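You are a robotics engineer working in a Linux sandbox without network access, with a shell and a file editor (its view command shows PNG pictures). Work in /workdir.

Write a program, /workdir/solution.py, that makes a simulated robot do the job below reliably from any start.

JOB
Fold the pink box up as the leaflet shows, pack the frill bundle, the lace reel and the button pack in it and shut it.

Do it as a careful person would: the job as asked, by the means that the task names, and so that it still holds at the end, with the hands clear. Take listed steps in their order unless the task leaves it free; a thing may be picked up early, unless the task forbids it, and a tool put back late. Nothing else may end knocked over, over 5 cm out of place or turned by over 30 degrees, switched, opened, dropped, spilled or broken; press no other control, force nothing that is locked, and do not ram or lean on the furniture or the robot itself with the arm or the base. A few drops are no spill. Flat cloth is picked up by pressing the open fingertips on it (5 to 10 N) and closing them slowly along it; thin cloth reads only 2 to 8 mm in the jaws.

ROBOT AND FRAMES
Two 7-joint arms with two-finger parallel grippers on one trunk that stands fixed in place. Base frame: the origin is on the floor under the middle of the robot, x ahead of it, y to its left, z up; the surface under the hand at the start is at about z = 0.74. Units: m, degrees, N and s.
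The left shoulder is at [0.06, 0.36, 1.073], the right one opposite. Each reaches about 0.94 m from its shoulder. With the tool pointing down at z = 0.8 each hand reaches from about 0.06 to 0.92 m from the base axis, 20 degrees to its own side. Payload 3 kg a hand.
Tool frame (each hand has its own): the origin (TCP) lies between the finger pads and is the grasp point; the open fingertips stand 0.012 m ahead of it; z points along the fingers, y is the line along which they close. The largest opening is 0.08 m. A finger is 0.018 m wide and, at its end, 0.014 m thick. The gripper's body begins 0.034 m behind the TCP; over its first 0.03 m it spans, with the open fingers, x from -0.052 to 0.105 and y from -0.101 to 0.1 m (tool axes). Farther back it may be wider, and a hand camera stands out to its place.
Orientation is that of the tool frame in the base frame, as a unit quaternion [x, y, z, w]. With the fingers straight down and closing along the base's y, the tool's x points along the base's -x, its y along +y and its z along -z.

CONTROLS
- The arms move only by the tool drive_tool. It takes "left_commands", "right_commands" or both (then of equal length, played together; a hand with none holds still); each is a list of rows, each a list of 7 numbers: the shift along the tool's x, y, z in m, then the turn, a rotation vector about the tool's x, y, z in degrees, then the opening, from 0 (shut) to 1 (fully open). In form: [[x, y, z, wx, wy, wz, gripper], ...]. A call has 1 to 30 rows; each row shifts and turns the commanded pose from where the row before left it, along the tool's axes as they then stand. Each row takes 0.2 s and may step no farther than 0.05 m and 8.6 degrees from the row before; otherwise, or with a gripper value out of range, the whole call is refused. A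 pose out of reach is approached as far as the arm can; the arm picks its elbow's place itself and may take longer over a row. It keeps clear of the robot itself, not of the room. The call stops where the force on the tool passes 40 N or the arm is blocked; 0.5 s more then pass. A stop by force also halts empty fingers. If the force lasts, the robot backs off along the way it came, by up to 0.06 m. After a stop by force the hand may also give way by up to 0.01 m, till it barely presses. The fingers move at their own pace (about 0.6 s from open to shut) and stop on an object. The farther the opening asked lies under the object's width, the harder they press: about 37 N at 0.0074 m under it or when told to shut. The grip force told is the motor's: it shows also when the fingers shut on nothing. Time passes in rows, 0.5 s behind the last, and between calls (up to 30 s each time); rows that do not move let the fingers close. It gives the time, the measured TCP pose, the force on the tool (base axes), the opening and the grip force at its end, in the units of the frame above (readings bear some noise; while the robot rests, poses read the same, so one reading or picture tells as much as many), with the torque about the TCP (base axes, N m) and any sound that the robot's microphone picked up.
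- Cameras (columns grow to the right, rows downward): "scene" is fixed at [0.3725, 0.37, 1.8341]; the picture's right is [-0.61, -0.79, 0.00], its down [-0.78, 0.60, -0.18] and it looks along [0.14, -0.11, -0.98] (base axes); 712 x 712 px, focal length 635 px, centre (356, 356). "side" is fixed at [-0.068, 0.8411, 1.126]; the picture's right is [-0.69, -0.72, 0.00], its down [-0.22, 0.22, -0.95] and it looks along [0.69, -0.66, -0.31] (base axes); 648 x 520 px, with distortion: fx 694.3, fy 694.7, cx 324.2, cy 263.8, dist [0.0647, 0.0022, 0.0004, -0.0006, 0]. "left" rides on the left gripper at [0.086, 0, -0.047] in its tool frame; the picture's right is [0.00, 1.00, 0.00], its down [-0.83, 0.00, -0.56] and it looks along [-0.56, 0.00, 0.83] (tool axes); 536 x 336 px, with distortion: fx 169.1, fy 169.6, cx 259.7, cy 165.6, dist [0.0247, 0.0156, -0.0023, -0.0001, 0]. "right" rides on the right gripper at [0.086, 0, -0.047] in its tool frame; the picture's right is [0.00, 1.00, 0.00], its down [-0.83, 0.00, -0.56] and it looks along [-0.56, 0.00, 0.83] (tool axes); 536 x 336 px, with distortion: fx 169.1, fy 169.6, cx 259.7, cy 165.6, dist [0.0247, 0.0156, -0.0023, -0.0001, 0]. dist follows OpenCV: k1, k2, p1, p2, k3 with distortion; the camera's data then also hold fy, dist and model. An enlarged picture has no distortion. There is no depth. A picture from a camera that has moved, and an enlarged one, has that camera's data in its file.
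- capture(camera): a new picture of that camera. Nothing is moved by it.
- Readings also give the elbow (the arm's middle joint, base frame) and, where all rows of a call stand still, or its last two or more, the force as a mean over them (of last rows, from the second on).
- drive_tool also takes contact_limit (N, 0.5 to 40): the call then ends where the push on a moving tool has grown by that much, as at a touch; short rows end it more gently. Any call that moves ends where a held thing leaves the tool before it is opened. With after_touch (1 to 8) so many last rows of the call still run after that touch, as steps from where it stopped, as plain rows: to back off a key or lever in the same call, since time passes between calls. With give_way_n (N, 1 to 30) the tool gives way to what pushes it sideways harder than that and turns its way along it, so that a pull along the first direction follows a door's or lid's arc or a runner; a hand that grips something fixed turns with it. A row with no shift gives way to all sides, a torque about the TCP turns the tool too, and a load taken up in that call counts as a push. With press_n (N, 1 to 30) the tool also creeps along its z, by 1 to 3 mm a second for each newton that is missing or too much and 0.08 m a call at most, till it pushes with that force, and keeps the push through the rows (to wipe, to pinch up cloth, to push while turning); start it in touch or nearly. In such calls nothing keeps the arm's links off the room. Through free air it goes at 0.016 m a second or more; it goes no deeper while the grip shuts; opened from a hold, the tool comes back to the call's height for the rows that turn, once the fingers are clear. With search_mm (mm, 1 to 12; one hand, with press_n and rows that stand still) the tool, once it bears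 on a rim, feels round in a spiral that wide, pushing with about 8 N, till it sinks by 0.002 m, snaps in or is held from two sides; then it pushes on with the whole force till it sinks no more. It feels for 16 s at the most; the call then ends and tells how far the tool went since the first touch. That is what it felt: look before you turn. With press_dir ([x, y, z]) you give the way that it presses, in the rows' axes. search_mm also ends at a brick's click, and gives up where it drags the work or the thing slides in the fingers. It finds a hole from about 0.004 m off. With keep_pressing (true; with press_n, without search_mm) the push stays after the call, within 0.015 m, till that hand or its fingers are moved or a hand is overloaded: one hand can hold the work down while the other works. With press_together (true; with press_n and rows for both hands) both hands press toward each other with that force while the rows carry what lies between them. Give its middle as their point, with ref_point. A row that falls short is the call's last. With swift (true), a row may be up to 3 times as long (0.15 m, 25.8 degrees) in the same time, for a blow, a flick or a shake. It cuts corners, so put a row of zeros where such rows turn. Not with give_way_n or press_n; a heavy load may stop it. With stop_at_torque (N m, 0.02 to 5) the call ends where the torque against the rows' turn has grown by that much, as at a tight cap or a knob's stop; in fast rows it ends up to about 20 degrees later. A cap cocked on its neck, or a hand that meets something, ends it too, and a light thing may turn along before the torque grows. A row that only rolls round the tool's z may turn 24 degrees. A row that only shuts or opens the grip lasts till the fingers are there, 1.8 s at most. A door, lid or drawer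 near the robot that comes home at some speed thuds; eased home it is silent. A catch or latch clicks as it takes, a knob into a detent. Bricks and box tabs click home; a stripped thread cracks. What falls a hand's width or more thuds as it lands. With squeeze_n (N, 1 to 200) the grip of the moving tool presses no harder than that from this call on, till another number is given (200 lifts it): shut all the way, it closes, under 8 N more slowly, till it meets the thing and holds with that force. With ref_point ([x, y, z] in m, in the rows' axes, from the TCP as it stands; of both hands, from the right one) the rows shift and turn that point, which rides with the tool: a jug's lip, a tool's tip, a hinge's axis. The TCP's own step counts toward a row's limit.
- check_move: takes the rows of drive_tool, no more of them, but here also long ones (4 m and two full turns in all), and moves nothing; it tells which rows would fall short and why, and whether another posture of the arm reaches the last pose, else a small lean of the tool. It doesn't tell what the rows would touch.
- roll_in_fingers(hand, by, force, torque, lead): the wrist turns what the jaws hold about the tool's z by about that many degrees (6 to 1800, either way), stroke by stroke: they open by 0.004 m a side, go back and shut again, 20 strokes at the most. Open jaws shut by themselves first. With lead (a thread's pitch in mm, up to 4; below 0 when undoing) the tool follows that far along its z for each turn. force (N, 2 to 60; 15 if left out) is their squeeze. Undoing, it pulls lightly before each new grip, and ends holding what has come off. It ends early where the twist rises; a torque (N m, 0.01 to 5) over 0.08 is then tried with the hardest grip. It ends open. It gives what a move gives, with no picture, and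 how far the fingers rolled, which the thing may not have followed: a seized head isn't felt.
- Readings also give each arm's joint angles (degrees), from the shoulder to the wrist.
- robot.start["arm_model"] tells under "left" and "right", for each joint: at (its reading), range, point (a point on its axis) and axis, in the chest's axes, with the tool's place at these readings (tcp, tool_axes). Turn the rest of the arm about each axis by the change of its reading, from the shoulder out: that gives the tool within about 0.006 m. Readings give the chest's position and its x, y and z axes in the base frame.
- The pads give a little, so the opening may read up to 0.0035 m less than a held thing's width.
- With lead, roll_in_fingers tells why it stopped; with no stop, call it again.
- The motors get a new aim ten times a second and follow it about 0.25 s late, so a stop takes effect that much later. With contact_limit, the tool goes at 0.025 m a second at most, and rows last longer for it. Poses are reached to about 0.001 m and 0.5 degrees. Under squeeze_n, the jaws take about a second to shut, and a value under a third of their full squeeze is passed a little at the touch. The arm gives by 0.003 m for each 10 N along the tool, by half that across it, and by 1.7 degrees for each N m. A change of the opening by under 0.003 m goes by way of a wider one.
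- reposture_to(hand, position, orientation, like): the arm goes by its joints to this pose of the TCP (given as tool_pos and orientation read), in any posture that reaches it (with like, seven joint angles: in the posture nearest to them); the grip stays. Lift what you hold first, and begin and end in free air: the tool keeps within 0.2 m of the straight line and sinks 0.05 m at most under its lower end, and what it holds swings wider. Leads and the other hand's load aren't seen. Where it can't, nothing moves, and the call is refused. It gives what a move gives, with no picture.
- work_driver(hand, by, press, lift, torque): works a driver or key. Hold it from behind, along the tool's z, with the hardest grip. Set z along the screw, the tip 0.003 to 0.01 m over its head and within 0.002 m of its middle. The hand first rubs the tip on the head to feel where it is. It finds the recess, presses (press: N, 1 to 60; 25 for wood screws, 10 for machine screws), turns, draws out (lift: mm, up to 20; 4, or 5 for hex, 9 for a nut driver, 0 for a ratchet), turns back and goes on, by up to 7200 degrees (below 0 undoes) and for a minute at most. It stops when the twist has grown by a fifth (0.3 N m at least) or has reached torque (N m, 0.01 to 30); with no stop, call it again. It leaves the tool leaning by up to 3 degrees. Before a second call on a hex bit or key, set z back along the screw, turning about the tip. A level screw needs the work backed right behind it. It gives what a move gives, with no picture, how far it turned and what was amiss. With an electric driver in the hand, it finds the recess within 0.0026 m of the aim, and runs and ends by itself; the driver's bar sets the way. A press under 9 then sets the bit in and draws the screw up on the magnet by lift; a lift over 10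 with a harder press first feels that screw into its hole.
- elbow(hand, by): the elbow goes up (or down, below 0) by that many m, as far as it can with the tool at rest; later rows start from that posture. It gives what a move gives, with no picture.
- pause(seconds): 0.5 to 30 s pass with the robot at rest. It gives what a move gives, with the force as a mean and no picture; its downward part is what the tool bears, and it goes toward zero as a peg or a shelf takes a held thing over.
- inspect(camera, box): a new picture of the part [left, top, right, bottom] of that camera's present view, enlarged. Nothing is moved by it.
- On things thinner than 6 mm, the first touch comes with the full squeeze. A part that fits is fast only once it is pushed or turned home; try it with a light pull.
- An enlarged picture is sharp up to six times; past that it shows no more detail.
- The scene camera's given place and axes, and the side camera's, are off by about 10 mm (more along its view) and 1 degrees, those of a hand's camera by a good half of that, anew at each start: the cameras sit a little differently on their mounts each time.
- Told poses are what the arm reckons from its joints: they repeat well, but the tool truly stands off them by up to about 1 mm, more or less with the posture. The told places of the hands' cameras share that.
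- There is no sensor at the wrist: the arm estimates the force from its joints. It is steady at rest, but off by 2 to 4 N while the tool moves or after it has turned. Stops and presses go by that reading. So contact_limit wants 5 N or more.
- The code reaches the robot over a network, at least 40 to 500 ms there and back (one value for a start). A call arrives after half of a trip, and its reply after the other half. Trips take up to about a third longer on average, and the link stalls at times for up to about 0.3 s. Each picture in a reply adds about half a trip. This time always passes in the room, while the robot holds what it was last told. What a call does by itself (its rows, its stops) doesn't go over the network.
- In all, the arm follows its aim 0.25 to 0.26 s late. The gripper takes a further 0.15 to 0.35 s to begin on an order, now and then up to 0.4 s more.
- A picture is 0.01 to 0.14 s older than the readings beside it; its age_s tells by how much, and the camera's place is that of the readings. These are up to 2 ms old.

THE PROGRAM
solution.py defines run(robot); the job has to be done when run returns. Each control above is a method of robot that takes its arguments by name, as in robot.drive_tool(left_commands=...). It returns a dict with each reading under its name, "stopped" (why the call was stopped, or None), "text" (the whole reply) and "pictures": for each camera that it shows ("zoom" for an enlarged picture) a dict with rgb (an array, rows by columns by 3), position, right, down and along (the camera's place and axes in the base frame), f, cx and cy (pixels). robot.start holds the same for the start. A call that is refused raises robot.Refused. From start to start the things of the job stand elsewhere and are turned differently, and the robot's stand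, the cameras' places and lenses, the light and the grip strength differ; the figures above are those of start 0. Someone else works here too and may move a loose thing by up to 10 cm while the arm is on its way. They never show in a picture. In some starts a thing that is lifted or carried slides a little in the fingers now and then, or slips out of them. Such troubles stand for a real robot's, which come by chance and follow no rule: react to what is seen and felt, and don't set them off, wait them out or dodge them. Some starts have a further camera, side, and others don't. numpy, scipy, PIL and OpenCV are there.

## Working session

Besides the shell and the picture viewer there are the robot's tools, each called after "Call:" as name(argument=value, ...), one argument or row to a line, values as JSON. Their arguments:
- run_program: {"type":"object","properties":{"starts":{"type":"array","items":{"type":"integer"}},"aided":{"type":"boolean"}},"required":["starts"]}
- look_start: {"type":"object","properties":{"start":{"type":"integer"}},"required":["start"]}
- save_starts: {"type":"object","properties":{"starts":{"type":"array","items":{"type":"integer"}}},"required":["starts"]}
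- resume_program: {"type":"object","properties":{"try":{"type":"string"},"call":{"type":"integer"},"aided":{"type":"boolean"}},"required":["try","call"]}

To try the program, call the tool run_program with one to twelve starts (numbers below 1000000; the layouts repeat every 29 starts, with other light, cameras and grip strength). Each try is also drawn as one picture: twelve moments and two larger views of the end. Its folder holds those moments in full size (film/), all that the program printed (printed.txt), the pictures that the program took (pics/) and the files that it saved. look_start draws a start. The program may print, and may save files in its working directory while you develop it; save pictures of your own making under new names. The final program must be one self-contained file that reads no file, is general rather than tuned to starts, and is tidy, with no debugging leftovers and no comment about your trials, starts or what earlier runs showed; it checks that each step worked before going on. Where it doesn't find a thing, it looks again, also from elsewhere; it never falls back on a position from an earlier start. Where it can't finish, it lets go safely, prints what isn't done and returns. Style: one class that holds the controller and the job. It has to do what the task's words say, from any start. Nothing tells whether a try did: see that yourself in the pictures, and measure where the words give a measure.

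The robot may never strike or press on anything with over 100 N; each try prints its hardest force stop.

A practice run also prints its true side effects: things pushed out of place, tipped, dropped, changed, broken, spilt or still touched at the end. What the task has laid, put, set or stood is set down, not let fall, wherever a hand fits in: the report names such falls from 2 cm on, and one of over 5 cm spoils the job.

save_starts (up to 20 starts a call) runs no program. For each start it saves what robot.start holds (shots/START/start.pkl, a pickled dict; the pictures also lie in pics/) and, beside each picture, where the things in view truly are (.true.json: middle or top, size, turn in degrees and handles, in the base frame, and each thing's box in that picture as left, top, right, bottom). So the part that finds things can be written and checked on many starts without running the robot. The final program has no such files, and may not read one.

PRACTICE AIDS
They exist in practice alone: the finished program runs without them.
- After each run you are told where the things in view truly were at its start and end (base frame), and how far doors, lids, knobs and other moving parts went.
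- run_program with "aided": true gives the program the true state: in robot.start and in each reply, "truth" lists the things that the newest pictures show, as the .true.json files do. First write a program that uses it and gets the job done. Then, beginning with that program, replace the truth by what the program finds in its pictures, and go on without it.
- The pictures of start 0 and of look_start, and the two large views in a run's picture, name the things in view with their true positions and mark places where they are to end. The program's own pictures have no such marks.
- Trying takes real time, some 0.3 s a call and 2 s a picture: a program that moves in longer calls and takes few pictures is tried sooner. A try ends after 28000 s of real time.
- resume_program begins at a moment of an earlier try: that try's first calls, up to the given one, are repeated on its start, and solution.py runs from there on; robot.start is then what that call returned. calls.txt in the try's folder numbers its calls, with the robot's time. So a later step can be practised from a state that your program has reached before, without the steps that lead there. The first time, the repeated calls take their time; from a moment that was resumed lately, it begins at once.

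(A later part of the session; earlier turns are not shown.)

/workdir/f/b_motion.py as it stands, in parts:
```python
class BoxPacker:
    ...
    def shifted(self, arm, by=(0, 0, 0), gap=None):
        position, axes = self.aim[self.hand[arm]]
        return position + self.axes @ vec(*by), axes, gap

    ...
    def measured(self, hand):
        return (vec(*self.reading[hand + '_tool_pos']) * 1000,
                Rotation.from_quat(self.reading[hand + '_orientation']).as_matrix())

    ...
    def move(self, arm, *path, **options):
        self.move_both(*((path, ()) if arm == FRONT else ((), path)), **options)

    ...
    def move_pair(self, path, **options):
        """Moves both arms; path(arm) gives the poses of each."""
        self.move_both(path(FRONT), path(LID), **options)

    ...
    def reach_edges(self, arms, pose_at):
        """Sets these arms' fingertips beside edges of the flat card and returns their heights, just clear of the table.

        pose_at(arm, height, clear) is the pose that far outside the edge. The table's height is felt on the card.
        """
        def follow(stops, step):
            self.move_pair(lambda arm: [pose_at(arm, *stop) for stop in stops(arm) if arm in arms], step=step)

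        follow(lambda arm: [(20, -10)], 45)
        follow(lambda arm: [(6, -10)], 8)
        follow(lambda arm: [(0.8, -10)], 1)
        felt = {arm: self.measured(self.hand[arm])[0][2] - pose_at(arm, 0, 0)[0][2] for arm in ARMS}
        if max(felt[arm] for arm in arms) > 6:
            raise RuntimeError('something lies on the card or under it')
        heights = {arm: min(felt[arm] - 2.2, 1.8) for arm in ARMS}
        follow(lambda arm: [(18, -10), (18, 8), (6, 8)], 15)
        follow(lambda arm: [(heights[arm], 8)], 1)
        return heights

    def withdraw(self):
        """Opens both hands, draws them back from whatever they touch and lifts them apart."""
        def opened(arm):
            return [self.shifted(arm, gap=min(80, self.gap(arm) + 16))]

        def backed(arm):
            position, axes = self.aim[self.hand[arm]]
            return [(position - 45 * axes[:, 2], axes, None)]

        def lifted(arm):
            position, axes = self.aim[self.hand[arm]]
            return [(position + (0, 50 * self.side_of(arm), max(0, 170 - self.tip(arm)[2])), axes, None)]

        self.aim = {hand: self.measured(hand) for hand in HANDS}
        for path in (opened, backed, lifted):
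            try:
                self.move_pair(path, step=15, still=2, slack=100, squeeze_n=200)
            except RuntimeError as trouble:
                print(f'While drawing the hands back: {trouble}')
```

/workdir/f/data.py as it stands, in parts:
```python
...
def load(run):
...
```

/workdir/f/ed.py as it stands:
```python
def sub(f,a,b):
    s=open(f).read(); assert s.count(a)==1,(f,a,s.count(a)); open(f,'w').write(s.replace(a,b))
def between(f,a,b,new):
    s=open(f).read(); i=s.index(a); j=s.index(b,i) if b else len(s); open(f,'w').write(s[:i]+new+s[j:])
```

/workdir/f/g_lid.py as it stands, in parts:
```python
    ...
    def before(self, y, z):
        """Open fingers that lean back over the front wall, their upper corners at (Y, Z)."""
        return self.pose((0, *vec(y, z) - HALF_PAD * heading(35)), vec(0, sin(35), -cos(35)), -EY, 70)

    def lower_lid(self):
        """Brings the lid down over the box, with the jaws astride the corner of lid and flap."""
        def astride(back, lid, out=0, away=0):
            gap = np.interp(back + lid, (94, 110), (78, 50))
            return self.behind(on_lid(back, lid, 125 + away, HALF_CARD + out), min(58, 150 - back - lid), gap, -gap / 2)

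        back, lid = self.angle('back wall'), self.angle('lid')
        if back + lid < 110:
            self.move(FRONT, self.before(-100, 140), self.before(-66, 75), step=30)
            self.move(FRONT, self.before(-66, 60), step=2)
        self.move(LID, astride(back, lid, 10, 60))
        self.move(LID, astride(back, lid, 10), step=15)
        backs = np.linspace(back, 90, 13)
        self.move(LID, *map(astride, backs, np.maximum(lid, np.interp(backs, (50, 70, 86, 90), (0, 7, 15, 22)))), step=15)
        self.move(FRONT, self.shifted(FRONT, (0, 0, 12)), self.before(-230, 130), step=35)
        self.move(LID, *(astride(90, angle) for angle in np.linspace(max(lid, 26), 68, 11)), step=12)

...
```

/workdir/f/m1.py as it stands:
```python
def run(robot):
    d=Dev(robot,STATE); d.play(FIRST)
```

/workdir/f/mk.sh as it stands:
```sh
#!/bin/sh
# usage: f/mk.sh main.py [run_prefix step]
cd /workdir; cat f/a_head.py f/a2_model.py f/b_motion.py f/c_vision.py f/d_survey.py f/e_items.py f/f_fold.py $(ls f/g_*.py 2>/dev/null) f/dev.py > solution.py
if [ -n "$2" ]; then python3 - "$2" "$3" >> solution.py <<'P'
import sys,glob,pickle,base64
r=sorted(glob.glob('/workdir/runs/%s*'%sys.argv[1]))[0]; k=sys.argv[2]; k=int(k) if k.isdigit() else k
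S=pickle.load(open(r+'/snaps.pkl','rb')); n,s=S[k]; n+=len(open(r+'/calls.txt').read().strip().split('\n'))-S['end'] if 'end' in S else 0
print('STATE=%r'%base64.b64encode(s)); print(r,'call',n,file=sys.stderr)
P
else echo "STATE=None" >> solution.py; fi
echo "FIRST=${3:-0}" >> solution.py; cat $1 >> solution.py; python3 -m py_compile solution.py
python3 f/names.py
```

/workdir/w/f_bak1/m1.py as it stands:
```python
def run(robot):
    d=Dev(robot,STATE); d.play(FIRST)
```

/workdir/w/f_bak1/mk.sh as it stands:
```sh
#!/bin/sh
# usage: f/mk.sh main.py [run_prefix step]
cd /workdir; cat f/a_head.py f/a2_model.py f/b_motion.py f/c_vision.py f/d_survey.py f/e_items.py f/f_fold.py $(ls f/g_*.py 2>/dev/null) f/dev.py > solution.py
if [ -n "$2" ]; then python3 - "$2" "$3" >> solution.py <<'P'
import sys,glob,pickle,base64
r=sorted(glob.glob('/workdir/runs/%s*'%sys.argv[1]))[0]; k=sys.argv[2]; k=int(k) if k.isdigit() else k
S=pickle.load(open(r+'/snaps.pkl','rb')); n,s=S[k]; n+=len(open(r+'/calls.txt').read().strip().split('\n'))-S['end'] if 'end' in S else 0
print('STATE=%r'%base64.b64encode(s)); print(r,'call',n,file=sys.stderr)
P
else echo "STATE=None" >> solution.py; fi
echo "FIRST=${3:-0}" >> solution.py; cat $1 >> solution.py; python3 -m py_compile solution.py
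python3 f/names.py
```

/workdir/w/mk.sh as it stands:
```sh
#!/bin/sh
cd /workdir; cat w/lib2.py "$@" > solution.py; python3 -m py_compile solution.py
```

```bash
cd /workdir; head -12 runs/103_start49/printed.txt | cut -c1-200
```

```text
  1: F(1,-189,198) F(-1,-1,-1) g80.0 L(0,259,198) F(-5,-8,-1) g80.0 eFf=84 eNf=-8 eNb=-8 |-1,-1 y-0 t0 [-12, -19, 35, 155, 16, 41, -79] [20, -14, -1, 154, 0, 40, -72]
  settle 3 [2. 2.] [0.8 0.5]
  look 0.97 e[-0.7 -1.6  0.4]  
8;   7: F(0,-190,200) F(-1,-1,1) g80.0 L(99,160,130) F(-5,-6,-3) g0.0 eFb=81 sN=85 |-1,-2 y-0 t0 [14, -16, 7, 156, 3, 40, -70] [30, -4, 6, 154, 13, 44, -66]
  8: F(106,-55,72) F(-1,-1,-1) g44.0 L(99,160,130) F(-5,-7,-4) g0.0  |-1,-2 y-0 t0 [46, 8, 7, 154, 103, 9, -138] [30, -4, 6, 154, 13, 44, -66]
  9: F(102,-56,37) F(-2,-2,-2) g44.0 L(99,160,130) F(-5,-7,-3) g0.0 sF=86 |-1,-2 y-0 t0 [44, 15, 6, 151, 104, 12, -141] [30, -4, 6, 154, 13, 44, -66]
  10: F(101,-55,37) F(-1,-2,-1) g2.6 L(99,160,130) F(-5,-6,-3) g0.0 sN=90 |0,-2 y-0 t0 [44, 15, 6, 151, 104, 12, -141] [30, -4, 6, 154, 13, 44, -66]
  11: F(102,-55,38) F(-1,-2,-0) g2.6 L(135,110,35) F(-4,-7,-2) g0.0  |0,-2 y-0 t0 [44, 15, 6, 151, 104, 12, -141] [35, 13, 12, 154, 52, 22, -94]
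  12: F(102,-55,38) F(-2,-1,-1) g2.6 L(63,56,36) F(-6,-6,-3) g0.0 eNb=140 |0,-2 y-0 t0 [44, 15, 6, 151, 105, 12, -141] [-1, 28, 40, 142, 6, 21, -60]
  14: F(102,-55,38) F(-2,0,-1) g2.6 L(72,111,105) F(-5,-6,-2) g0.0 eNb=81 |0,-2 y-0 t0 [44, 15, 6, 151, 104, 12, -141] [-25, 10, 61, 150, 21, 32, -73]
  15: F(101,-55,37) F(-1,-1,-1) g29.6 L(72,111,105) F(-5,-5,-2) g0.0 sN=85 |0,-2 y-0 t0 [44, 15, 6, 151, 104, 12, -141] [-25, 10, 61, 150, 21, 32, -72]
  16: F(102,-55,113) F(1,0,0) g29.6 L(72,111,105) F(-5,-6,-2) g0.0  |0,-2 y-0 t0 [44, -2, 7, 160, 73, 14, -108] [-25, 10, 61, 150, 21, 32, -72]
```

```bash
cd /workdir/f; ./mk.sh f/m1.py
```

```text
(no output)
```

Call:
run_program(
  starts=[78,67,73,75],
  aided=true,
)

```text
start 78: the program ran to its end; ended at 1132 s after 529 calls; force stops 1, the hardest at 40 N; side effects: none; picture: runs/104_start78/film.png
truly, at the start (base frame, m): pink box middle [0.426, 0.131, 0.741], turned -160.0 degrees; frill bundle middle [0.494, 0.364, 0.75], turned 103.0 degrees; pink box inside top [0.427, 0.129, 0.743], turned -160.0 degrees; lace reel middle [0.596, -0.277, 0.75], turned -36.0 degrees; button pack middle [0.466, -0.29, 0.75], turned 88.0 degrees; pink box lid flap middle [0.533, -0.16, 0.741], turned to 0.0 degrees (shut 90.0, open 0.0); pink box lid middle [0.499, -0.068, 0.741], turned to 0.0 degrees (shut 90.0, open 0.0); box leaflet middle [0.744, 0.097, 0.873], turned -86.0 degrees; pink box right lid wing middle [0.39, -0.111, 0.741], turned to 0.0 degrees (shut 90.0, open 0.0); pink box left front ear middle [0.509, 0.276, 0.741], turned to -0.0 degrees (shut 90.0, open 0.0); pink box left lid wing middle [0.61, -0.03, 0.741], turned to 0.0 degrees (shut 90.0, open 0.0); pink box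 left side middle [0.546, 0.175, 0.741], turned to 0.0 degrees (shut 90.0, open 0.0); yellow t-shirt middle [0.672, -0.444, 0.748], its own corners (two of the hem, then the upper outer ends) [[0.738, -0.323, 0.742], [0.731, -0.324, 0.756], [0.809, -0.424, 0.749], [0.818, -0.435, 0.75]], the middle of its top edge [0.576, -0.346, 0.763], 32% lying open; pink scarf middle [0.695, 0.508, 0.758], its own corners [[0.734, 0.484, 0.741], [0.795, 0.59, 0.741], [0.6, 0.602, 0.741], [0.565, 0.441, 0.741]], 37% lying open; pink box back wall middle [0.463, 0.029, 0.741], turned to -0.0 degrees (shut 90.0, open 0.0); pink box left back ear middle [0.583, 0.074, 0.741], turned to 0.0 degrees (shut 90.0, open 0.0)
truly, at the end (base frame, m): pink box middle [0.436, 0.046, 0.741], turned -179.0 degrees; frill bundle middle [0.468, 0.066, 0.753], turned 4.0 degrees; pink box inside top [0.436, 0.045, 0.743], turned -179.0 degrees; lace reel middle [0.472, 0.003, 0.753], turned 118.0 degrees; button pack middle [0.386, 0.014, 0.753], turned -89.0 degrees; pink box wall top middle [0.435, 0.125, 0.795], turned to 86.4 degrees (shut 90.0, open 0.0); pink box front wall middle [0.435, 0.128, 0.768], turned to 89.5 degrees (shut 90.0, open 0.0); pink box inner wall middle [0.435, 0.121, 0.769], turned to 92.8 degrees (shut 90.0, open 0.0); pink box lid flap middle [0.435, 0.117, 0.771], turned to 86.7 degrees (shut 90.0, open 0.0); pink box right front ear middle [0.362, 0.124, 0.768], turned to 89.6 degrees (shut 90.0, open 0.0); pink box left front ear middle [0.507, 0.126, 0.768], turned to 89.6 degrees (shut 90.0, open 0.0); pink box lid middle [0.436, 0.039, 0.794], turned to 93.0 degrees (shut 90.0, open 0.0); pink box right lid wing middle [0.338, 0.041, 0.773], turned to 88.0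 degrees (shut 90.0, open 0.0); pink box left lid wing middle [0.533, 0.044, 0.773], turned to 88.7 degrees (shut 90.0, open 0.0); pink box right side middle [0.334, 0.045, 0.768], turned to 89.4 degrees (shut 90.0, open 0.0); pink box left side middle [0.538, 0.048, 0.768], turned to 89.5 degrees (shut 90.0, open 0.0)
truly, parts that move: pink box lid flap turns from 90 (shut) to 0 (open) degrees: 0 at the start, 0 to 107.5 on the way, 86.7 at the end; pink box lid turns from 90 (shut) to 0 (open) degrees: 0 at the start, -0.7 to 93 on the way, 93 at the end; pink box right lid wing turns from 90 (shut) to 0 (open) degrees: 0 at the start, -0.1 to 146.3 on the way, 88 at the end; pink box left front ear turns from 90 (shut) to 0 (open) degrees: -0 at the start, -26.5 to 143.7 on the way, 89.6 at the end; pink box left lid wing turns from 90 (shut) to 0 (open) degrees: 0 at the start, 0 to 151.2 on the way, 88.7 at the end; pink box left side turns from 90 (shut) to 0 (open) degrees: 0 at the start, 0 to 145.8 on the way, 89.5 at the end; pink box back wall turns from 90 (shut) to 0 (open) degrees: -0 at the start, -1.9 to 90.4 on the way, 87.6 at the end; pink box left back ear turns from 90 (shut) to 0 (open) degrees: 0 at the start, -26.5 to 143.9 on the way, 89.5 at the end
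0; 1;   lace  none 0.14
  lace  none 0.14
2;   settle 3 [0.6 2.5] [0.6 0.6]
0 -0 Trying again, as a side did not stay up.
60 65 3; 52 59 4; 5; 6; 7; 8; 9; 10; clicks 2 11; 12; 16 64 13; 52 59 14; 15; 16; 17; 18; 19;   STOP 454: F(-280,-20,190) F(0,1,-3) g79.8 L(490,21,42) F(1,1,-1) g14.5 fw=90 wt=79 iw=100 bw=34 lid=10 fl=62 sF=90 wF=89 eFf=90 eFb=85 sN=89 wN=86 eNf=90 eNb=84 |-1,0 y-0 t0
    []
Trying again, as stopped in row 1 (right hand): the held thing left the tool; the commanded pose is now the measured one.
Nothing was put back, as the button pack slipped from the fingers.
  look 0.97 e[-0.5 -0.3  0.2] wt=89/79 
20;   STOP 498: F(0,-73,62) F(1,0,2) g69.9 L(-10,16,186) F(2,0,-2) g49.8 wt=86 iw=93 lid=23 |0,-2 y-0 t0
    []
Trying again, as stopped in row 2 (left hand): the force on the tool passed its limit at 40 N (the readings are from after the stop); the commanded pose is now the measured one.
  look 1.00 e[ 1.2 -1.2 -0. ] bw=41/62 
t 1130.9 calls 529 bench [np.float64(435.0), np.float64(435.0), np.float64(435.0)] bw=88 lid=93 fl=87 eFb=90 eNb=90 |0,0 y0 t0

start 67: the program ran to its end; ended at 1007 s after 446 calls; force stops 0; side effects: none; picture: runs/104_start67/film.png
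truly, at the start (base frame, m): pink box middle [0.565, 0.156, 0.741], turned 149.0 degrees; frill bundle middle [0.526, 0.456, 0.75], turned -107.0 degrees; pink box inside top [0.564, 0.155, 0.743], turned 149.0 degrees; lace reel middle [0.509, -0.227, 0.75], turned 30.0 degrees; button pack middle [0.643, -0.34, 0.75], turned -81.0 degrees; pink box right front ear middle [0.512, 0.315, 0.741], turned to -0.0 degrees (shut 90.0, open 0.0); pink box front wall middle [0.621, 0.249, 0.741], turned to -0.0 degrees (shut 90.0, open 0.0); pink box wall top middle [0.637, 0.274, 0.741], turned to -0.0 degrees (shut 90.0, open 0.0); pink box right side middle [0.456, 0.223, 0.741], turned to 0.0 degrees (shut 90.0, open 0.0); pink box inner wall middle [0.652, 0.299, 0.741], turned to -0.0 degrees (shut 90.0, open 0.0); pink box left lid wing middle [0.554, -0.088, 0.741], turned to 0.0 degrees (shut 90.0, open 0.0); pink box right back ear middle [0.4, 0.131, 0.741], turned to 0.0 degrees (shut 90.0, open 0.0); pink box left front ear middle [0.73, 0.181, 0.741], turned to -0.0 degrees (shut 90.0, open 0.0); pink box back wall middle [0.509, 0.064, 0.741], turned to -0.0 degrees (shut 90.0, open 0.0); yellow t-shirt middle [0.822, -0.394, 0.748], its own corners (two of the hem, then the upper outer ends) [[0.888, -0.273, 0.742], [0.881, -0.274, 0.756], [0.959, -0.374, 0.749], [0.968, -0.385, 0.75]], the middle of its top edge [0.726, -0.296, 0.763], 32% lying open; pink box left side middle [0.674, 0.09, 0.741], turned to 0.0 degrees (shut 90.0, open 0.0)
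truly, at the end (base frame, m): pink box middle [0.515, 0.037, 0.741], turned -180.0 degrees; frill bundle middle [0.546, 0.054, 0.753], turned 0.0 degrees; pink box inside top [0.515, 0.035, 0.743], turned -180.0 degrees; lace reel middle [0.55, -0.007, 0.753], turned -61.0 degrees; button pack middle [0.465, 0.002, 0.753], turned 90.0 degrees; pink box wall top middle [0.514, 0.115, 0.795], turned to 80.7 degrees (shut 90.0, open 0.0); pink box front wall middle [0.514, 0.118, 0.768], turned to 89.5 degrees (shut 90.0, open 0.0); pink box inner wall middle [0.514, 0.111, 0.77], turned to 98.4 degrees (shut 90.0, open 0.0); pink box lid flap middle [0.514, 0.107, 0.771], turned to 86.8 degrees (shut 90.0, open 0.0); pink box left front ear middle [0.586, 0.116, 0.768], turned to 89.6 degrees (shut 90.0, open 0.0); pink box right front ear middle [0.442, 0.115, 0.768], turned to 89.6 degrees (shut 90.0, open 0.0); pink box lid middle [0.515, 0.03, 0.794], turned to 93.0 degrees (shut 90.0, open 0.0); pink box left lid wing middle [0.612, 0.033, 0.773], turned to 89.5 degrees (shut 90.0, open 0.0); pink box right lid wing middle [0.417, 0.032, 0.773], turned to 88.0 degrees (shut 90.0, open 0.0); pink box left side middle [0.616, 0.037, 0.768], turned to 89.5 degrees (shut 90.0, open 0.0); pink box right side middle [0.413, 0.036, 0.768], turned to 89.4 degrees (shut 90.0, open 0.0)
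truly, parts that move: pink box right front ear turns from 90 (shut) to 0 (open) degrees: -0 at the start, -19.9 to 142.4 on the way, 89.6 at the end; pink box front wall turns from 90 (shut) to 0 (open) degrees: -0 at the start, -0 to 90.5 on the way, 89.5 at the end; pink box wall top turns from 90 (shut) to 0 (open) degrees: -0 at the start, -0 to 98 on the way, 80.7 at the end; pink box right side turns from 90 (shut) to 0 (open) degrees: 0 at the start, -1.9 to 145 on the way, 89.4 at the end; pink box inner wall turns from 90 (shut) to 0 (open) degrees: -0 at the start, -0 to 109.6 on the way, 98.4 at the end; pink box left lid wing turns from 90 (shut) to 0 (open) degrees: 0 at the start, 0 to 152.2 on the way, 89.5 at the end; pink box right back ear turns from 90 (shut) to 0 (open) degrees: 0 at the start, -20.2 to 142 on the way, 89.5 at the end; pink box left front ear turns from 90 (shut) to 0 (open) degrees: -0 at the start, -24.7 to 145.6 on the way, 89.6 at the end
0; 1;   butto z368 0.51 e[-13.6  -2.9  -3.7]
2; 20 63 3; 55 60 4; 5; 6; 7; 8; 9;   look 0.99 e[ 1.8 -1.2 -0.5] eNf=101/82 
10; clicks 2 11;    236 ['row 13 (row 13: the arm would meet the other arm; short by 0.005 m and 1.0 degrees)']
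  look 0.94 e[ 1.  -1.  -0.2] bw=9/8 lid=4/6 fl=72/62 
12; 10 66 13; 51 57 14; 15; 16;   look 0.98 e[ 1.  -1.  -0.1] bw=35/37 lid=12/8 fl=53/61 
17;   look 0.98 e[ 3.7 -0.1 -0. ] fl=53/61 BAD
  look 0.99 e[ 3.3 -0.5 -0.3] fl=53/61 BAD
18;   look 1.00 e[ 3.3 -0.6 -0.3] fl=53/61 BAD
19; 20; t 1005.5 calls 446 bench [np.float64(515.0), np.float64(515.0), np.float64(515.0)] fw=90 wt=81 iw=98 bw=88 lid=93 fl=87 sF=90 wF=90 eFf=90 eFb=90 sN=89 wN=88 eNf=90 eNb=90 |1,-0 y0 t0

start 73: the program ran to its end; ended at 962 s after 467 calls; force stops 1, the hardest at 40 N; side effects: none; picture: runs/104_start73/film.png
truly, at the start (base frame, m): pink box middle [0.461, -0.08, 0.741], turned 24.0 degrees; frill bundle middle [0.507, 0.34, 0.75], turned 96.0 degrees; pink box inside top [0.461, -0.078, 0.743], turned 24.0 degrees; lace reel middle [0.499, -0.544, 0.75], turned -15.0 degrees; button pack middle [0.4, -0.47, 0.75], turned -50.0 degrees; yellow t-shirt middle [0.672, -0.544, 0.748], its own corners (two of the hem, then the upper outer ends) [[0.738, -0.423, 0.742], [0.731, -0.424, 0.756], [0.809, -0.524, 0.749], [0.819, -0.535, 0.75]], the middle of its top edge [0.576, -0.446, 0.763], 32% lying open; box leaflet middle [0.815, -0.066, 0.873], turned -103.0 degrees; pink box right side middle [0.579, -0.028, 0.741], turned to 0.0 degrees (shut 90.0, open 0.0); pink box right back ear middle [0.535, 0.071, 0.741], turned to 0.0 degrees (shut 90.0, open 0.0); pink box inner wall middle [0.53, -0.233, 0.741], turned to -0.0 degrees (shut 90.0, open 0.0); pink box left front ear middle [0.388, -0.23, 0.741], turned to -0.0 degrees (shut 90.0, open 0.0); pink box right front ear middle [0.622, -0.126, 0.741], turned to -0.0 degrees (shut 90.0,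 open 0.0); pink box wall top middle [0.518, -0.206, 0.741], turned to -0.0 degrees (shut 90.0, open 0.0); pink box right lid wing middle [0.482, 0.164, 0.741], turned to 0.0 degrees (shut 90.0, open 0.0); pink box front wall middle [0.505, -0.179, 0.741], turned to -0.0 degrees (shut 90.0, open 0.0); pink box back wall middle [0.418, 0.019, 0.741], turned to -0.0 degrees (shut 90.0, open 0.0)
truly, at the end (base frame, m): pink box middle [0.48, -0.035, 0.741], turned -1.0 degrees; frill bundle middle [0.51, -0.049, 0.753], turned 179.0 degrees; pink box inside top [0.48, -0.033, 0.743], turned -1.0 degrees; lace reel middle [0.52, 0.01, 0.753], turned 75.0 degrees; button pack middle [0.433, -0.001, 0.753], turned -90.0 degrees; pink box wall top middle [0.479, -0.113, 0.795], turned to 80.9 degrees (shut 90.0, open 0.0); pink box front wall middle [0.479, -0.117, 0.768], turned to 89.5 degrees (shut 90.0, open 0.0); pink box inner wall middle [0.479, -0.109, 0.77], turned to 98.2 degrees (shut 90.0, open 0.0); pink box lid flap middle [0.479, -0.105, 0.771], turned to 87.1 degrees (shut 90.0, open 0.0); pink box right front ear middle [0.552, -0.114, 0.768], turned to 89.6 degrees (shut 90.0, open 0.0); pink box left front ear middle [0.407, -0.112, 0.768], turned to 89.6 degrees (shut 90.0, open 0.0); pink box lid middle [0.48, -0.028, 0.794], turned to 92.7 degrees (shut 90.0, open 0.0); pink box right lid wing middle [0.578, -0.032, 0.773], turned to 88.1 degrees (shut 90.0, open 0.0); pink box left lid wing middle [0.382, -0.03, 0.773], turned to 88.0 degrees (shut 90.0, open 0.0); pink box right side middle [0.582, -0.036, 0.768], turned to 89.5 degrees (shut 90.0, open 0.0); pink box left side middle [0.378, -0.034, 0.768], turned to 89.4 degrees (shut 90.0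, open 0.0)
truly, parts that move: pink box right side turns from 90 (shut) to 0 (open) degrees: 0 at the start, 0 to 146 on the way, 89.5 at the end; pink box right back ear turns from 90 (shut) to 0 (open) degrees: 0 at the start, -26.8 to 143.1 on the way, 89.5 at the end; pink box inner wall turns from 90 (shut) to 0 (open) degrees: -0 at the start, -0 to 109.1 on the way, 98.2 at the end; pink box left front ear turns from 90 (shut) to 0 (open) degrees: -0 at the start, -17.6 to 143.6 on the way, 89.6 at the end; pink box right front ear turns from 90 (shut) to 0 (open) degrees: -0 at the start, -26.9 to 144 on the way, 89.6 at the end; pink box wall top turns from 90 (shut) to 0 (open) degrees: -0 at the start, -0 to 97.9 on the way, 80.9 at the end; pink box right lid wing turns from 90 (shut) to 0 (open) degrees: 0 at the start, 0 to 150.1 on the way, 88.1 at the end; pink box front wall turns from 90 (shut) to 0 (open) degrees: -0 at the start, -0 to 90.5 on the way, 89.5 at the end
0; 1; 2; 59 64 3;   STOP 85: F(-67,-25,5) F(2,0,1) g43.9 L(167,1,0) F(3,4,1) g43.9 sF=32 |-0,0 y0 t0
    []
Trying again, as stopped in row 5 (left hand): the force on the tool passed its limit at 40 N (the readings are from after the stop); the commanded pose is now the measured one.
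  settle 2 [2.2 1.3] [0.5 0.7]
54 59 4; 5; 6; 7; 8; 9; 10; clicks 2 11;    246 ['row 13 (row 13: the arm would meet the other arm; short by 0.012 m and 2.0 degrees)']
  look 0.93 e[ 0.5 -0.4 -0.3] bw=12/10 lid=2/4 fl=71/62 
12; 20 63 13; 53 59 14; 15; 16;   look 0.99 e[ 0.9 -0.6 -0.6] bw=37/37 lid=7/5 fl=48/60 
17; 18; 19;   look 0.97 e[ 2.3 -3.2  0.1] fl=48/60 BAD
20; t 961.6 calls 467 bench [np.float64(480.0), np.float64(480.0), np.float64(480.0)] fw=90 wt=81 iw=98 bw=88 lid=93 fl=87 sF=90 wF=88 eFf=90 eFb=90 sN=89 wN=88 eNf=90 eNb=90 |1,1 y0 t0

start 75: the program ran to its end; ended at 922 s after 441 calls; force stops 0; side effects: none; picture: runs/104_start75/film.png
truly, at the start (base frame, m): pink box middle [0.494, 0.089, 0.741], turned -175.0 degrees; frill bundle middle [0.465, 0.439, 0.75], turned -7.0 degrees; pink box inside top [0.494, 0.087, 0.743], turned -175.0 degrees; lace reel middle [0.533, -0.47, 0.75], turned 80.0 degrees; button pack middle [0.352, -0.351, 0.75], turned 75.0 degrees; box leaflet middle [0.783, 0.051, 0.873], turned -76.0 degrees; pink box left front ear middle [0.611, 0.208, 0.741], turned to -0.0 degrees (shut 90.0, open 0.0); pink box left side middle [0.622, 0.101, 0.741], turned to 0.0 degrees (shut 90.0, open 0.0); pink box lid flap middle [0.523, -0.22, 0.741], turned to 0.0 degrees (shut 90.0, open 0.0); pink box front wall middle [0.484, 0.196, 0.741], turned to -0.0 degrees (shut 90.0, open 0.0); pink box wall top middle [0.481, 0.226, 0.741], turned to -0.0 degrees (shut 90.0, open 0.0); pink box left back ear middle [0.632, -0.006, 0.741], turned to 0.0 degrees (shut 90.0, open 0.0); pink box inner wall middle [0.478, 0.255, 0.741], turned to -0.0 degrees (shut 90.0, open 0.0); pink box lid middle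 [0.514, -0.122, 0.741], turned to 0.0 degrees (shut 90.0, open 0.0); pink box right lid wing middle [0.397, -0.136, 0.741], turned to 0.0 degrees (shut 90.0, open 0.0); pink box left lid wing middle [0.631, -0.114, 0.741], turned to 0.0 degrees (shut 90.0, open 0.0)
truly, at the end (base frame, m): pink box middle [0.469, 0.031, 0.741], turned -179.0 degrees; frill bundle middle [0.497, 0.052, 0.753], turned -175.0 degrees; pink box inside top [0.469, 0.029, 0.743], turned -179.0 degrees; lace reel middle [0.507, -0.01, 0.753], turned -40.0 degrees; button pack middle [0.421, 0.002, 0.753], turned -89.0 degrees; pink box wall top middle [0.468, 0.109, 0.795], turned to 80.6 degrees (shut 90.0, open 0.0); pink box front wall middle [0.468, 0.112, 0.768], turned to 89.5 degrees (shut 90.0, open 0.0); pink box inner wall middle [0.468, 0.105, 0.77], turned to 98.5 degrees (shut 90.0, open 0.0); pink box lid flap middle [0.468, 0.101, 0.771], turned to 86.9 degrees (shut 90.0, open 0.0); pink box right front ear middle [0.396, 0.108, 0.768], turned to 89.6 degrees (shut 90.0, open 0.0); pink box left front ear middle [0.541, 0.11, 0.768], turned to 89.6 degrees (shut 90.0, open 0.0); pink box lid middle [0.469, 0.024, 0.794], turned to 92.9 degrees (shut 90.0, open 0.0); pink box right lid wing middle [0.372, 0.026, 0.773], turned to 88.0 degrees (shut 90.0, open 0.0); pink box left lid wing middle [0.567, 0.028, 0.773], turned to 88.6 degrees (shut 90.0, open 0.0); pink box right side middle [0.367, 0.03, 0.768], turned to 89.4 degrees (shut 90.0, open 0.0); pink box left side middle [0.571, 0.032, 0.768], turned to 89.6 degrees (shut 90.0, open 0.0)
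truly, parts that move: pink box left front ear turns from 90 (shut) to 0 (open) degrees: -0 at the start, -27.9 to 144.3 on the way, 89.6 at the end; pink box left side turns from 90 (shut) to 0 (open) degrees: 0 at the start, 0 to 146.6 on the way, 89.6 at the end; pink box lid flap turns from 90 (shut) to 0 (open) degrees: 0 at the start, -0.1 to 107.1 on the way, 86.9 at the end; pink box front wall turns from 90 (shut) to 0 (open) degrees: -0 at the start, -0 to 90.5 on the way, 89.5 at the end; pink box wall top turns from 90 (shut) to 0 (open) degrees: -0 at the start, -0 to 98.4 on the way, 80.6 at the end; pink box left back ear turns from 90 (shut) to 0 (open) degrees: 0 at the start, -27.9 to 143 on the way, 89.5 at the end; pink box inner wall turns from 90 (shut) to 0 (open) degrees: -0 at the start, -0 to 110 on the way, 98.5 at the end; pink box lid turns from 90 (shut) to 0 (open) degrees: 0 at the start, -0.7 to 92.9 on the way, 92.9 at the end
0; 1;   frill z368 0.86 e[-1.4  6.8  0.3]
2; 59 66 3; 52 57 4; 5; 6; 7; 8; 9; 10; clicks 2 11;   look 0.92 e[-1.2 -1.1  0.3] bw=11/10 lid=2/4 fl=72/62 
12; 58 66 13; 51 57 14; 15; 16;   look 0.96 e[-0.4 -0.2  0.4] bw=36/39 lid=10/5 fl=43/62 
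17;   frill z188 0.85 e[-2.3  6.   2.6]
18; 19; 20; t 921.3 calls 441 bench [np.float64(470.0), np.float64(470.0), np.float64(470.0)] fw=90 wt=81 iw=98 bw=88 lid=93 fl=87 sF=90 wF=89 eFf=90 eFb=90 sN=89 wN=88 eNf=90 eNb=90 |-2,-1 y-0 t0
```

```bash
cd /workdir/w; cat > tr.py <<'P'
import pickle,sys,glob,numpy as np
r=sorted(glob.glob('/workdir/runs/%s*'%sys.argv[1]))[0]
T=pickle.load(open(r+'/trace.pkl','rb'))
a,b=int(sys.argv[2]),int(sys.argv[3])
f=lambda v,k=1:','.join('%.0f'%(x*k) for x in v)
for n,k,tag,o in T:
    if a<=n<=b and 'left_tool_pos' in o and k!='capture':
        print(n,k[:5],tag,o['t'],*[f"{h[0]}({f(o[h+'_tool_pos'],1000)}) F({f(o[h+'_contact_force'])}) [{f(o[h+'_joint angles'])}]" for h in ('left','right')],(o['stopped'] or '')[:30])
P
python3 tr.py 104_start78 484 500
cat > lim.py <<'P'
import pickle,sys,glob,numpy as np
R=np.array([[-164.0, 164.0], [-99.0, 99.0], [-164.0, 164.0], [6.0, 174.0], [-164.0, 164.0], [-33.0, 179.0], [-209.0, 119.0]])
for r in sorted(glob.glob('/workdir/runs/%s*'%sys.argv[1])):
    T=pickle.load(open(r+'/trace.pkl','rb')); out={}; F={}
    for n,k,tag,o in T:
        if 'left_joint angles' not in o: continue
        for h in ('left','right'):
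            q=np.array(o[h+'_joint angles']); m=np.minimum(q-R[:,0],R[:,1]-q)
            for j in np.where(m<[12,12,12,4,12,15,12])[0]: out.setdefault((tag,h[0],int(j)+1),[]).append(round(q[j]))
            x=np.linalg.norm(o[h+'_contact_force'])
            if x>22: F[tag,h[0]]=max(F.get((tag,h[0]),0),round(x))
    print(r[-12:],{k:max(v,key=abs) for k,v in out.items()},'\n   F',F)
P
python3 lim.py 104
```

```text
484 drive 20 1016.4 l(423,98,789) F(-1,-4,-2) [20,20,12,146,-16,16,47] r(423,-450,1042) F(1,2,-1) [-24,-21,11,142,0,71,-15] 
485 drive 20 1023.2 l(512,84,789) F(0,-2,-2) [6,30,22,129,-25,26,-6] r(423,-450,1042) F(-0,1,-1) [-24,-21,11,142,0,71,-15] 
486 drive 20 1027.9 l(537,40,789) F(-0,2,-1) [4,36,28,119,-32,32,-35] r(423,-450,1042) F(-1,2,-0) [-24,-21,11,142,0,71,-15] 
487 drive 20 1029.2 l(536,40,789) F(-1,-0,-1) [4,36,28,119,-32,32,-34] r(423,-450,1042) F(-1,2,-0) [-24,-21,11,142,0,71,-15] 
488 drive 20 1031.1 l(536,40,863) F(0,-1,-1) [-1,27,35,121,-24,39,-39] r(423,-450,1042) F(-1,2,-1) [-24,-21,11,142,0,71,-15] 
489 drive 20 1034.9 l(434,219,952) F(-0,0,-1) [-14,-18,37,154,16,42,-81] r(435,-300,982) F(6,0,3) [2,-22,7,156,4,46,-84] 
490 elbow 20 1036.4 l(434,219,952) F(-1,-2,-1) [7,-15,14,154,6,40,-73] r(435,-300,982) F(4,0,0) [2,-22,7,156,4,46,-84] 
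493 drive 20 1039.8 l(434,107,819) F(-2,2,-1) [23,15,8,145,88,27,-141] r(435,-300,982) F(5,2,1) [2,-22,7,156,4,46,-84] 
494 drive 20 1042.2 l(434,107,812) F(-5,1,22) [23,16,8,144,89,27,-143] r(435,-300,982) F(5,1,2) [2,-22,7,156,4,46,-84] 
495 drive 20 1045.6 l(434,107,811) F(-4,1,24) [23,16,8,144,89,27,-143] r(447,-229,931) F(-3,-1,-2) [2,-2,-3,152,72,63,-55] 
496 drive 20 1047.4 l(434,107,811) F(-4,-0,22) [23,16,8,144,89,27,-143] r(446,-185,890) F(-4,-2,-0) [6,6,1,150,81,58,-61] 
497 drive 20 1051.8 l(435,107,811) F(-4,0,22) [23,16,8,144,89,27,-143] r(445,4,936) F(-2,-1,-2) [23,5,18,139,71,28,-22] 
498 drive 20 1053.0 l(435,107,812) F(-1,0,2) [23,16,8,144,89,27,-143] r(446,4,936) F(-2,-0,-2) [23,5,18,139,71,28,-22] stopped in row 2 (left hand): 
499 drive 20 1054.8 l(435,107,812) F(-1,0,1) [23,16,8,144,89,27,-143] r(446,4,936) F(-2,-0,-2) [23,5,18,139,71,28,-22] 
500 drive 20 1056.5 l(434,132,849) F(-2,-0,-1) [21,8,6,149,80,30,-136] r(446,-24,971) F(-1,-1,-1) [21,-2,16,142,66,33,-18] 
/104_start67 {(5, 'r', 7): 118, (12, 'r', 3): 159, (15, 'r', 7): 107} 
   F {(2, 'r'): 27, (3, 'l'): 25, (4, 'r'): 26, (12, 'r'): 25, (13, 'l'): 25, (14, 'r'): 26}
/104_start73 {(2, 'l', 4): 172, (12, 'l', 3): 158, (15, 'l', 7): 115} 
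   F {(2, 'l'): 33, (3, 'r'): 26, (3, 'l'): 24, (4, 'l'): 27, (5, 'l'): 26, (12, 'l'): 29, (13, 'r'): 27, (13, 'l'): 25, (14, 'l'): 28}
/104_start75 {} 
   F {(2, 'r'): 26, (3, 'l'): 26, (4, 'r'): 27, (5, 'r'): 23, (12, 'r'): 25, (13, 'l'): 25, (14, 'r'): 25}
/104_start78 {(2, 'l', 4): 172, (2, 'r', 7): 114, (4, 'r', 7): 111, (5, 'r', 7): 116, (12, 'r', 4): 170, (12, 'r', 3): 153, (13, 'r', 4): 171, (14, 'r', 3): 159} 
   F {(2, 'r'): 27, (3, 'l'): 22, (4, 'r'): 25, (5, 'r'): 24, (12, 'r'): 24, (13, 'l'): 25, (14, 'r'): 25, (20, 'l'): 24}
```

```bash
cd /workdir/w; python3 - <<'P'
import pickle,glob,numpy as np
for r in sorted(glob.glob('/workdir/runs/104*')):
    T=pickle.load(open(r+'/trace.pkl','rb'))
    h='right' if r.endswith('73') else 'left'
    print(r[-7:],[(n,round(o[h+'_tool_pos'][2]*1000-740),round(o[h+'_contact_force'][2])) for n,k,tag,o in T if tag==20 and k=='drive_tool' and 805<o[h+'_tool_pos'][2]*1000<825])
P
python3 tr.py 104_start73 76 86;  python3 tr.py 104_start78 38 66 | cut -c1-150
```

```text
start67 [(412, 84, 0), (422, 80, 0), (423, 71, 19), (424, 71, 19), (425, 71, 19), (426, 71, 17), (434, 84, 1), (435, 73, 0), (439, 70, 2), (441, 70, 0)]
start73 [(433, 84, 1), (443, 80, -2), (444, 71, 16), (445, 71, 16), (446, 71, 16), (447, 71, 15), (455, 85, -2), (456, 74, -2), (460, 70, 1), (462, 70, -1)]
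start75 [(406, 84, 3), (417, 79, 1), (418, 71, 19), (419, 71, 18), (420, 71, 19), (421, 71, 20), (430, 74, 1), (434, 70, 2), (436, 70, 1)]
start78 [(482, 84, -4), (493, 79, -1), (494, 72, 22), (495, 71, 24), (496, 71, 22), (497, 71, 22), (498, 72, 2), (499, 72, 1), (505, 80, -2), (506, 71, 21), (507, 71, 20), (508, 71, 18), (509, 71, 18), (517, 85, -3), (518, 74, -1), (522, 70, 1), (524, 70, 0)]
76 drive 3 144.3 l(324,-30,771) F(-4,4,1) [-71,-37,135,136,59,30,14] r(545,-58,800) F(1,0,0) [60,40,-32,110,35,55,7] 
77 drive 3 145.8 l(324,-30,771) F(-3,5,2) [-71,-37,135,136,59,30,14] r(546,-58,761) F(-0,0,1) [59,45,-31,108,38,52,5] 
78 drive 3 148.5 l(323,-30,771) F(-3,4,1) [-71,-37,135,136,59,30,14] r(546,-58,757) F(-10,-3,24) [59,45,-30,107,39,52,5] 
79 drive 3 149.4 l(323,-30,771) F(-3,4,1) [-71,-37,135,136,59,30,14] r(546,-58,757) F(-9,-3,24) [59,45,-30,107,39,52,5] 
80 drive 3 150.5 l(324,-30,757) F(-4,4,1) [-73,-39,137,135,61,29,13] r(546,-57,757) F(-9,-3,24) [59,45,-30,107,39,52,5] 
81 drive 3 152.4 l(324,-30,755) F(-7,5,9) [-73,-39,138,135,62,29,12] r(547,-57,757) F(-7,-2,22) [59,45,-30,107,39,52,5] 
82 drive 3 154.1 l(305,-30,757) F(-5,5,1) [-71,-37,138,137,61,27,14] r(547,-57,757) F(-8,-2,23) [59,45,-30,107,39,52,5] 
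83 drive 3 156.0 l(306,-31,752) F(-3,6,3) [-72,-38,139,136,62,27,14] r(547,-57,757) F(-7,-1,21) [59,45,-30,107,39,52,5] 
84 drive 3 156.9 l(306,-31,752) F(-2,6,2) [-72,-38,139,136,62,27,14] r(547,-57,757) F(-8,-2,22) [59,45,-30,107,39,52,5] 
85 drive 3 158.5 l(310,-29,752) F(-3,4,1) [-72,-38,139,136,62,27,13] r(547,-57,757) F(-2,0,1) [59,45,-30,108,38,52,5] stopped in row 5 (left hand): 
86 drive 3 160.2 l(310,-29,752) F(-3,3,1) [-72,-38,139,136,62,27,13] r(547,-57,757) F(-2,1,1) [59,45,-30,108,38,52,6] 
38 drive 1 71.3 l(484,170,1040) F(2,-0,-2) [34,-5,-12,127,5,71,21] r(594,-278,881) F(6,3,4) [30,17,-22,129,11,36,-119] 
40 drive 1 73.6 l(484,170,1040) F(-0,0,-1) [34,-5,-12,127,5,71,21] r(595,-276,814) F(6,2,2) [27,26,-17,128,16,28,-122] 
42 drive 1 75.2 l(484,170,1040) F(0,1,-1) [34,-5,-12,127,5,71,21] r(595,-277,812) F(6,2,2) [27,26,-17,128,16,28,-122] 
43 drive 1 78.1 l(484,170,1040) F(1,-1,-1) [34,-5,-12,127,5,71,21] r(595,-277,761) F(-1,1,1) [25,33,-14,126,21,23,-126] 
44 drive 1 80.5 l(484,170,1040) F(1,-2,-2) [34,-5,-12,127,5,71,21] r(595,-277,761) F(-1,1,1) [25,33,-14,126,21,23,-126] 
45 drive 1 81.8 l(484,170,1040) F(2,-2,-3) [34,-5,-12,127,5,71,21] r(594,-278,793) F(-1,0,0) [26,29,-16,128,18,26,-124] 
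46 drive 1 86.6 l(484,170,1040) F(-0,-0,0) [34,-5,-12,127,5,71,21] r(470,-400,794) F(-6,1,-1) [44,21,-40,150,45,20,-38] 
47 drive 1 89.0 l(484,170,1040) F(0,1,0) [34,-5,-12,127,5,71,21] r(470,-400,761) F(-1,-1,1) [36,27,-31,147,55,17,-46] stopped in row 1 (right hand):
48 drive 1 90.8 l(484,170,1040) F(0,1,0) [34,-5,-12,127,5,71,21] r(470,-400,761) F(-1,-1,1) [36,27,-31,147,55,17,-46] 
49 drive 1 93.9 l(484,170,1040) F(0,-0,0) [34,-5,-12,127,5,71,21] r(470,-400,882) F(0,-2,-0) [66,-5,-73,154,-11,28,2] 
50 drive 1 96.7 l(423,450,1042) F(0,-0,-2) [18,-23,-28,142,-13,73,-2] r(422,-450,1042) F(1,0,-2) [43,-34,-51,141,-26,78,10] 
53 drive 1 102.5 l(423,450,1042) F(1,-1,-1) [18,-23,-28,142,-13,73,-2] r(467,-290,882) F(6,-0,1) [93,-18,-89,152,-35,33,-53] 
55 drive 1 104.8 l(423,450,1042) F(2,-0,-2) [18,-23,-28,142,-13,73,-2] r(467,-288,814) F(6,-0,2) [123,-24,-122,149,-52,26,-40] 
57 drive 1 106.8 l(423,450,1042) F(2,-0,-2) [18,-23,-28,142,-13,73,-2] r(467,-289,812) F(5,-0,3) [123,-25,-123,149,-53,26,-40] 
58 drive 1 109.6 l(423,450,1042) F(1,-2,-1) [18,-23,-28,142,-13,73,-2] r(467,-289,761) F(-0,0,-0) [135,-33,-137,145,-67,24,-30] 
59 drive 1 112.1 l(423,450,1042) F(1,-2,-1) [18,-23,-28,142,-13,73,-2] r(467,-289,761) F(-1,0,-0) [135,-33,-137,145,-67,24,-30] 
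60 drive 1 113.5 l(423,450,1042) F(1,-2,-0) [18,-23,-28,142,-13,73,-2] r(467,-289,794) F(0,-1,-2) [128,-27,-129,148,-58,25,-37] 
61 drive 1 117.2 l(423,450,1042) F(1,-0,-3) [18,-23,-28,142,-13,73,-2] r(455,-490,794) F(-5,-2,-3) [118,-20,-144,150,-40,18,11] 
62 drive 1 119.7 l(423,450,1042) F(1,-0,-1) [18,-23,-28,142,-13,73,-2] r(456,-491,761) F(-2,1,-0) [122,-27,-151,146,-52,16,20] stopped in row 1 (right
63 drive 1 121.7 l(423,450,1042) F(1,-0,-2) [18,-23,-28,142,-13,73,-2] r(456,-491,761) F(-1,1,0) [122,-27,-151,146,-52,16,20] 
64 drive 1 124.8 l(423,450,1042) F(0,-2,-1) [18,-23,-28,142,-13,73,-2] r(454,-489,882) F(-1,-0,-1) [88,5,-104,154,10,28,-25] 
65 drive 1 127.2 l(423,450,1042) F(2,-2,0) [18,-23,-28,142,-13,73,-2] r(422,-448,1041) F(-1,1,-1) [109,36,-126,142,22,76,-34] 
```

```bash
cd /workdir/w; python3 - <<'P'
import pickle,glob,numpy as np
for r in sorted(glob.glob('/workdir/runs/104*')):
    T=pickle.load(open(r+'/trace.pkl','rb'))
    for step in (2,12):
      h,g=('right','left') if r.endswith('73') else ('left','right')
      rows=[(n,o) for n,k,tag,o in T if tag==step and k=='drive_tool' and o[h+'_tool_pos'][2]<0.762 and o[g+'_tool_pos'][2]<0.762 and abs(o[h+'_tool_pos'][1]-o[g+'_tool_pos'][1])<0.1]
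      print(r[-7:],step,' '.join(f"{o[h+'_tool_pos'][0]*1000:.1f}/{o[h+'_tool_pos'][2]*1000-752:.1f}({o[h+'_contact_force'][0]:.0f},{o[h+'_contact_force'][2]:.0f}|{o[g+'_contact_force'][0]:.0f},{o[g+'_contact_force'][2]:.0f})" for n,o in rows))
P
```

```text
start67 2 667.8/6.0(-0,1|-1,25) 668.5/3.4(-2,4|-1,24) 686.3/7.1(-2,1|-2,25) 686.2/2.2(-1,1|-0,24) 686.2/2.3(-1,1|-0,24) 675.0/4.4(12,0|-5,26) 687.1/2.4(-0,1|-4,25) 671.9/4.5(3,0|-5,25)
start67 12 656.3/5.9(-1,1|-6,22) 655.9/3.4(-2,4|-5,23) 674.0/6.5(-2,0|-5,21) 673.8/1.5(-1,1|-6,22) 673.8/1.5(-0,1|-6,22) 664.0/4.4(16,-1|-8,22) 674.3/3.2(-1,2|-8,22) 662.7/6.9(13,2|-8,23)
start73 2 632.7/6.9(-2,-0|-9,28) 632.7/3.2(-2,4|-8,28) 651.1/6.8(0,0|-9,28) 650.5/1.0(0,0|-8,28) 650.5/1.1(0,0|-9,28) 640.7/4.1(16,-1|-12,29) 651.2/2.7(-0,1|-12,28) 635.8/3.3(4,2|-11,29)
start73 12 625.7/6.9(1,0|-8,25) 625.5/3.2(0,3|-7,24) 643.9/7.0(-1,0|-8,24) 643.9/1.7(0,1|-7,24) 643.9/1.6(0,1|-7,24) 632.4/3.5(13,-1|-8,26) 643.8/2.6(0,0|-8,23) 629.4/5.5(8,1|-8,24)
start75 2 622.7/6.0(1,-1|-2,25) 623.4/2.8(-0,4|-2,24) 641.1/5.7(1,-0|-2,25) 641.0/0.8(-1,0|-1,24) 641.0/0.9(-1,0|-1,24) 631.7/3.6(18,1|-9,24) 641.0/2.2(2,1|-8,23) 626.1/4.7(6,3|-7,22)
start75 12 611.0/5.9(1,-0|-3,24) 611.4/3.1(1,4|-3,24) 629.0/6.3(-0,0|-3,24) 629.2/1.3(-1,-0|-2,23) 629.2/1.3(-1,-0|-3,24) 619.4/3.8(17,-0|-4,24) 628.4/2.6(0,-0|-3,23) 614.2/4.4(4,2|-3,23) 631.8/9.9(-0,-0|-2,23)
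start78 2 589.5/6.6(0,-2|-3,23) 588.9/3.5(0,4|-2,23) 607.2/6.9(0,-0|-3,23) 606.5/2.4(1,-0|-2,23) 606.6/2.5(2,-1|-2,23) 596.4/4.4(13,-1|-6,23) 606.6/3.6(1,0|-6,22) 590.3/3.8(1,-0|-6,22) 585.5/6.3(0,-0|-3,25) 586.1/3.3(-2,5|-3,24) 603.6/5.5(-0,-2|-2,25) 603.7/1.4(-0,-2|-2,25) 603.8/1.6(-0,-2|-2,25) 594.0/3.9(17,-2|-6,26) 603.4/2.7(1,-1|-5,26) 588.7/3.9(5,1|-5,25)
start78 12 576.0/6.1(1,1|0,23) 576.2/3.3(-1,4|0,22) 593.9/5.9(-0,1|0,22) 593.8/1.8(-0,0|1,22) 593.7/1.9(0,-0|1,22) 583.7/3.8(15,0|-2,23) 597.4/9.9(0,1|-2,22) 594.4/2.7(1,-0|-3,22) 581.4/5.8(10,2|-2,22)
```

```bash
cd /workdir/f; cat > e.py <<'P'
from ed import *
between('b_motion.py',"        follow(lambda arm: [(20, -10)], 45)","    def withdraw",'''        def height(arm):
            return self.measured(self.hand[arm])[0][2] - pose_at(arm, 0, 0)[0][2]

        follow(lambda arm: [(20, -10)], 45)
        follow(lambda arm: [(6, -10)], 8)
        follow(lambda arm: [(0.8, -10)], 1)
        if max(map(height, arms)) > 6:
            raise RuntimeError('something lies on the card or under it')
        wanted = {arm: min(height(arm) - 2.2, 1.8) for arm in arms}
        follow(lambda arm: [(18, -10), (18, 8), (6, 8)], 15)
        follow(lambda arm: [(wanted[arm], 8)], 1)
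        return {arm: wanted[arm] - np.clip(height(arm) - wanted[arm], 0, 1.2) for arm in arms}

''')
sub('b_motion.py',"self.move_pair(lambda arm: [pose_at(arm, *stop) for stop in stops(arm) if arm in arms], step=step)",
 "self.move_pair(lambda arm: [pose_at(arm, *stop) for stop in stops(arm)] if arm in arms else [], step=step)")
sub('g_lid.py',"self.move(FRONT, self.before(-66, 60), step=2)","self.move(FRONT, self.before(-66, 61), step=2)")
sub('g_lid.py',"        self.move(FRONT, self.shifted(FRONT, (0, 0, 12)), self.before(-230, 130), step=35)\n",
"        self.move(FRONT, self.shifted(FRONT, (0, 0, 12)), step=3)\n        self.move(FRONT, self.before(-230, 130), step=35)\n")
P
python3 e.py; ./mk.sh f/m1.py
```

```text
(no output)
```

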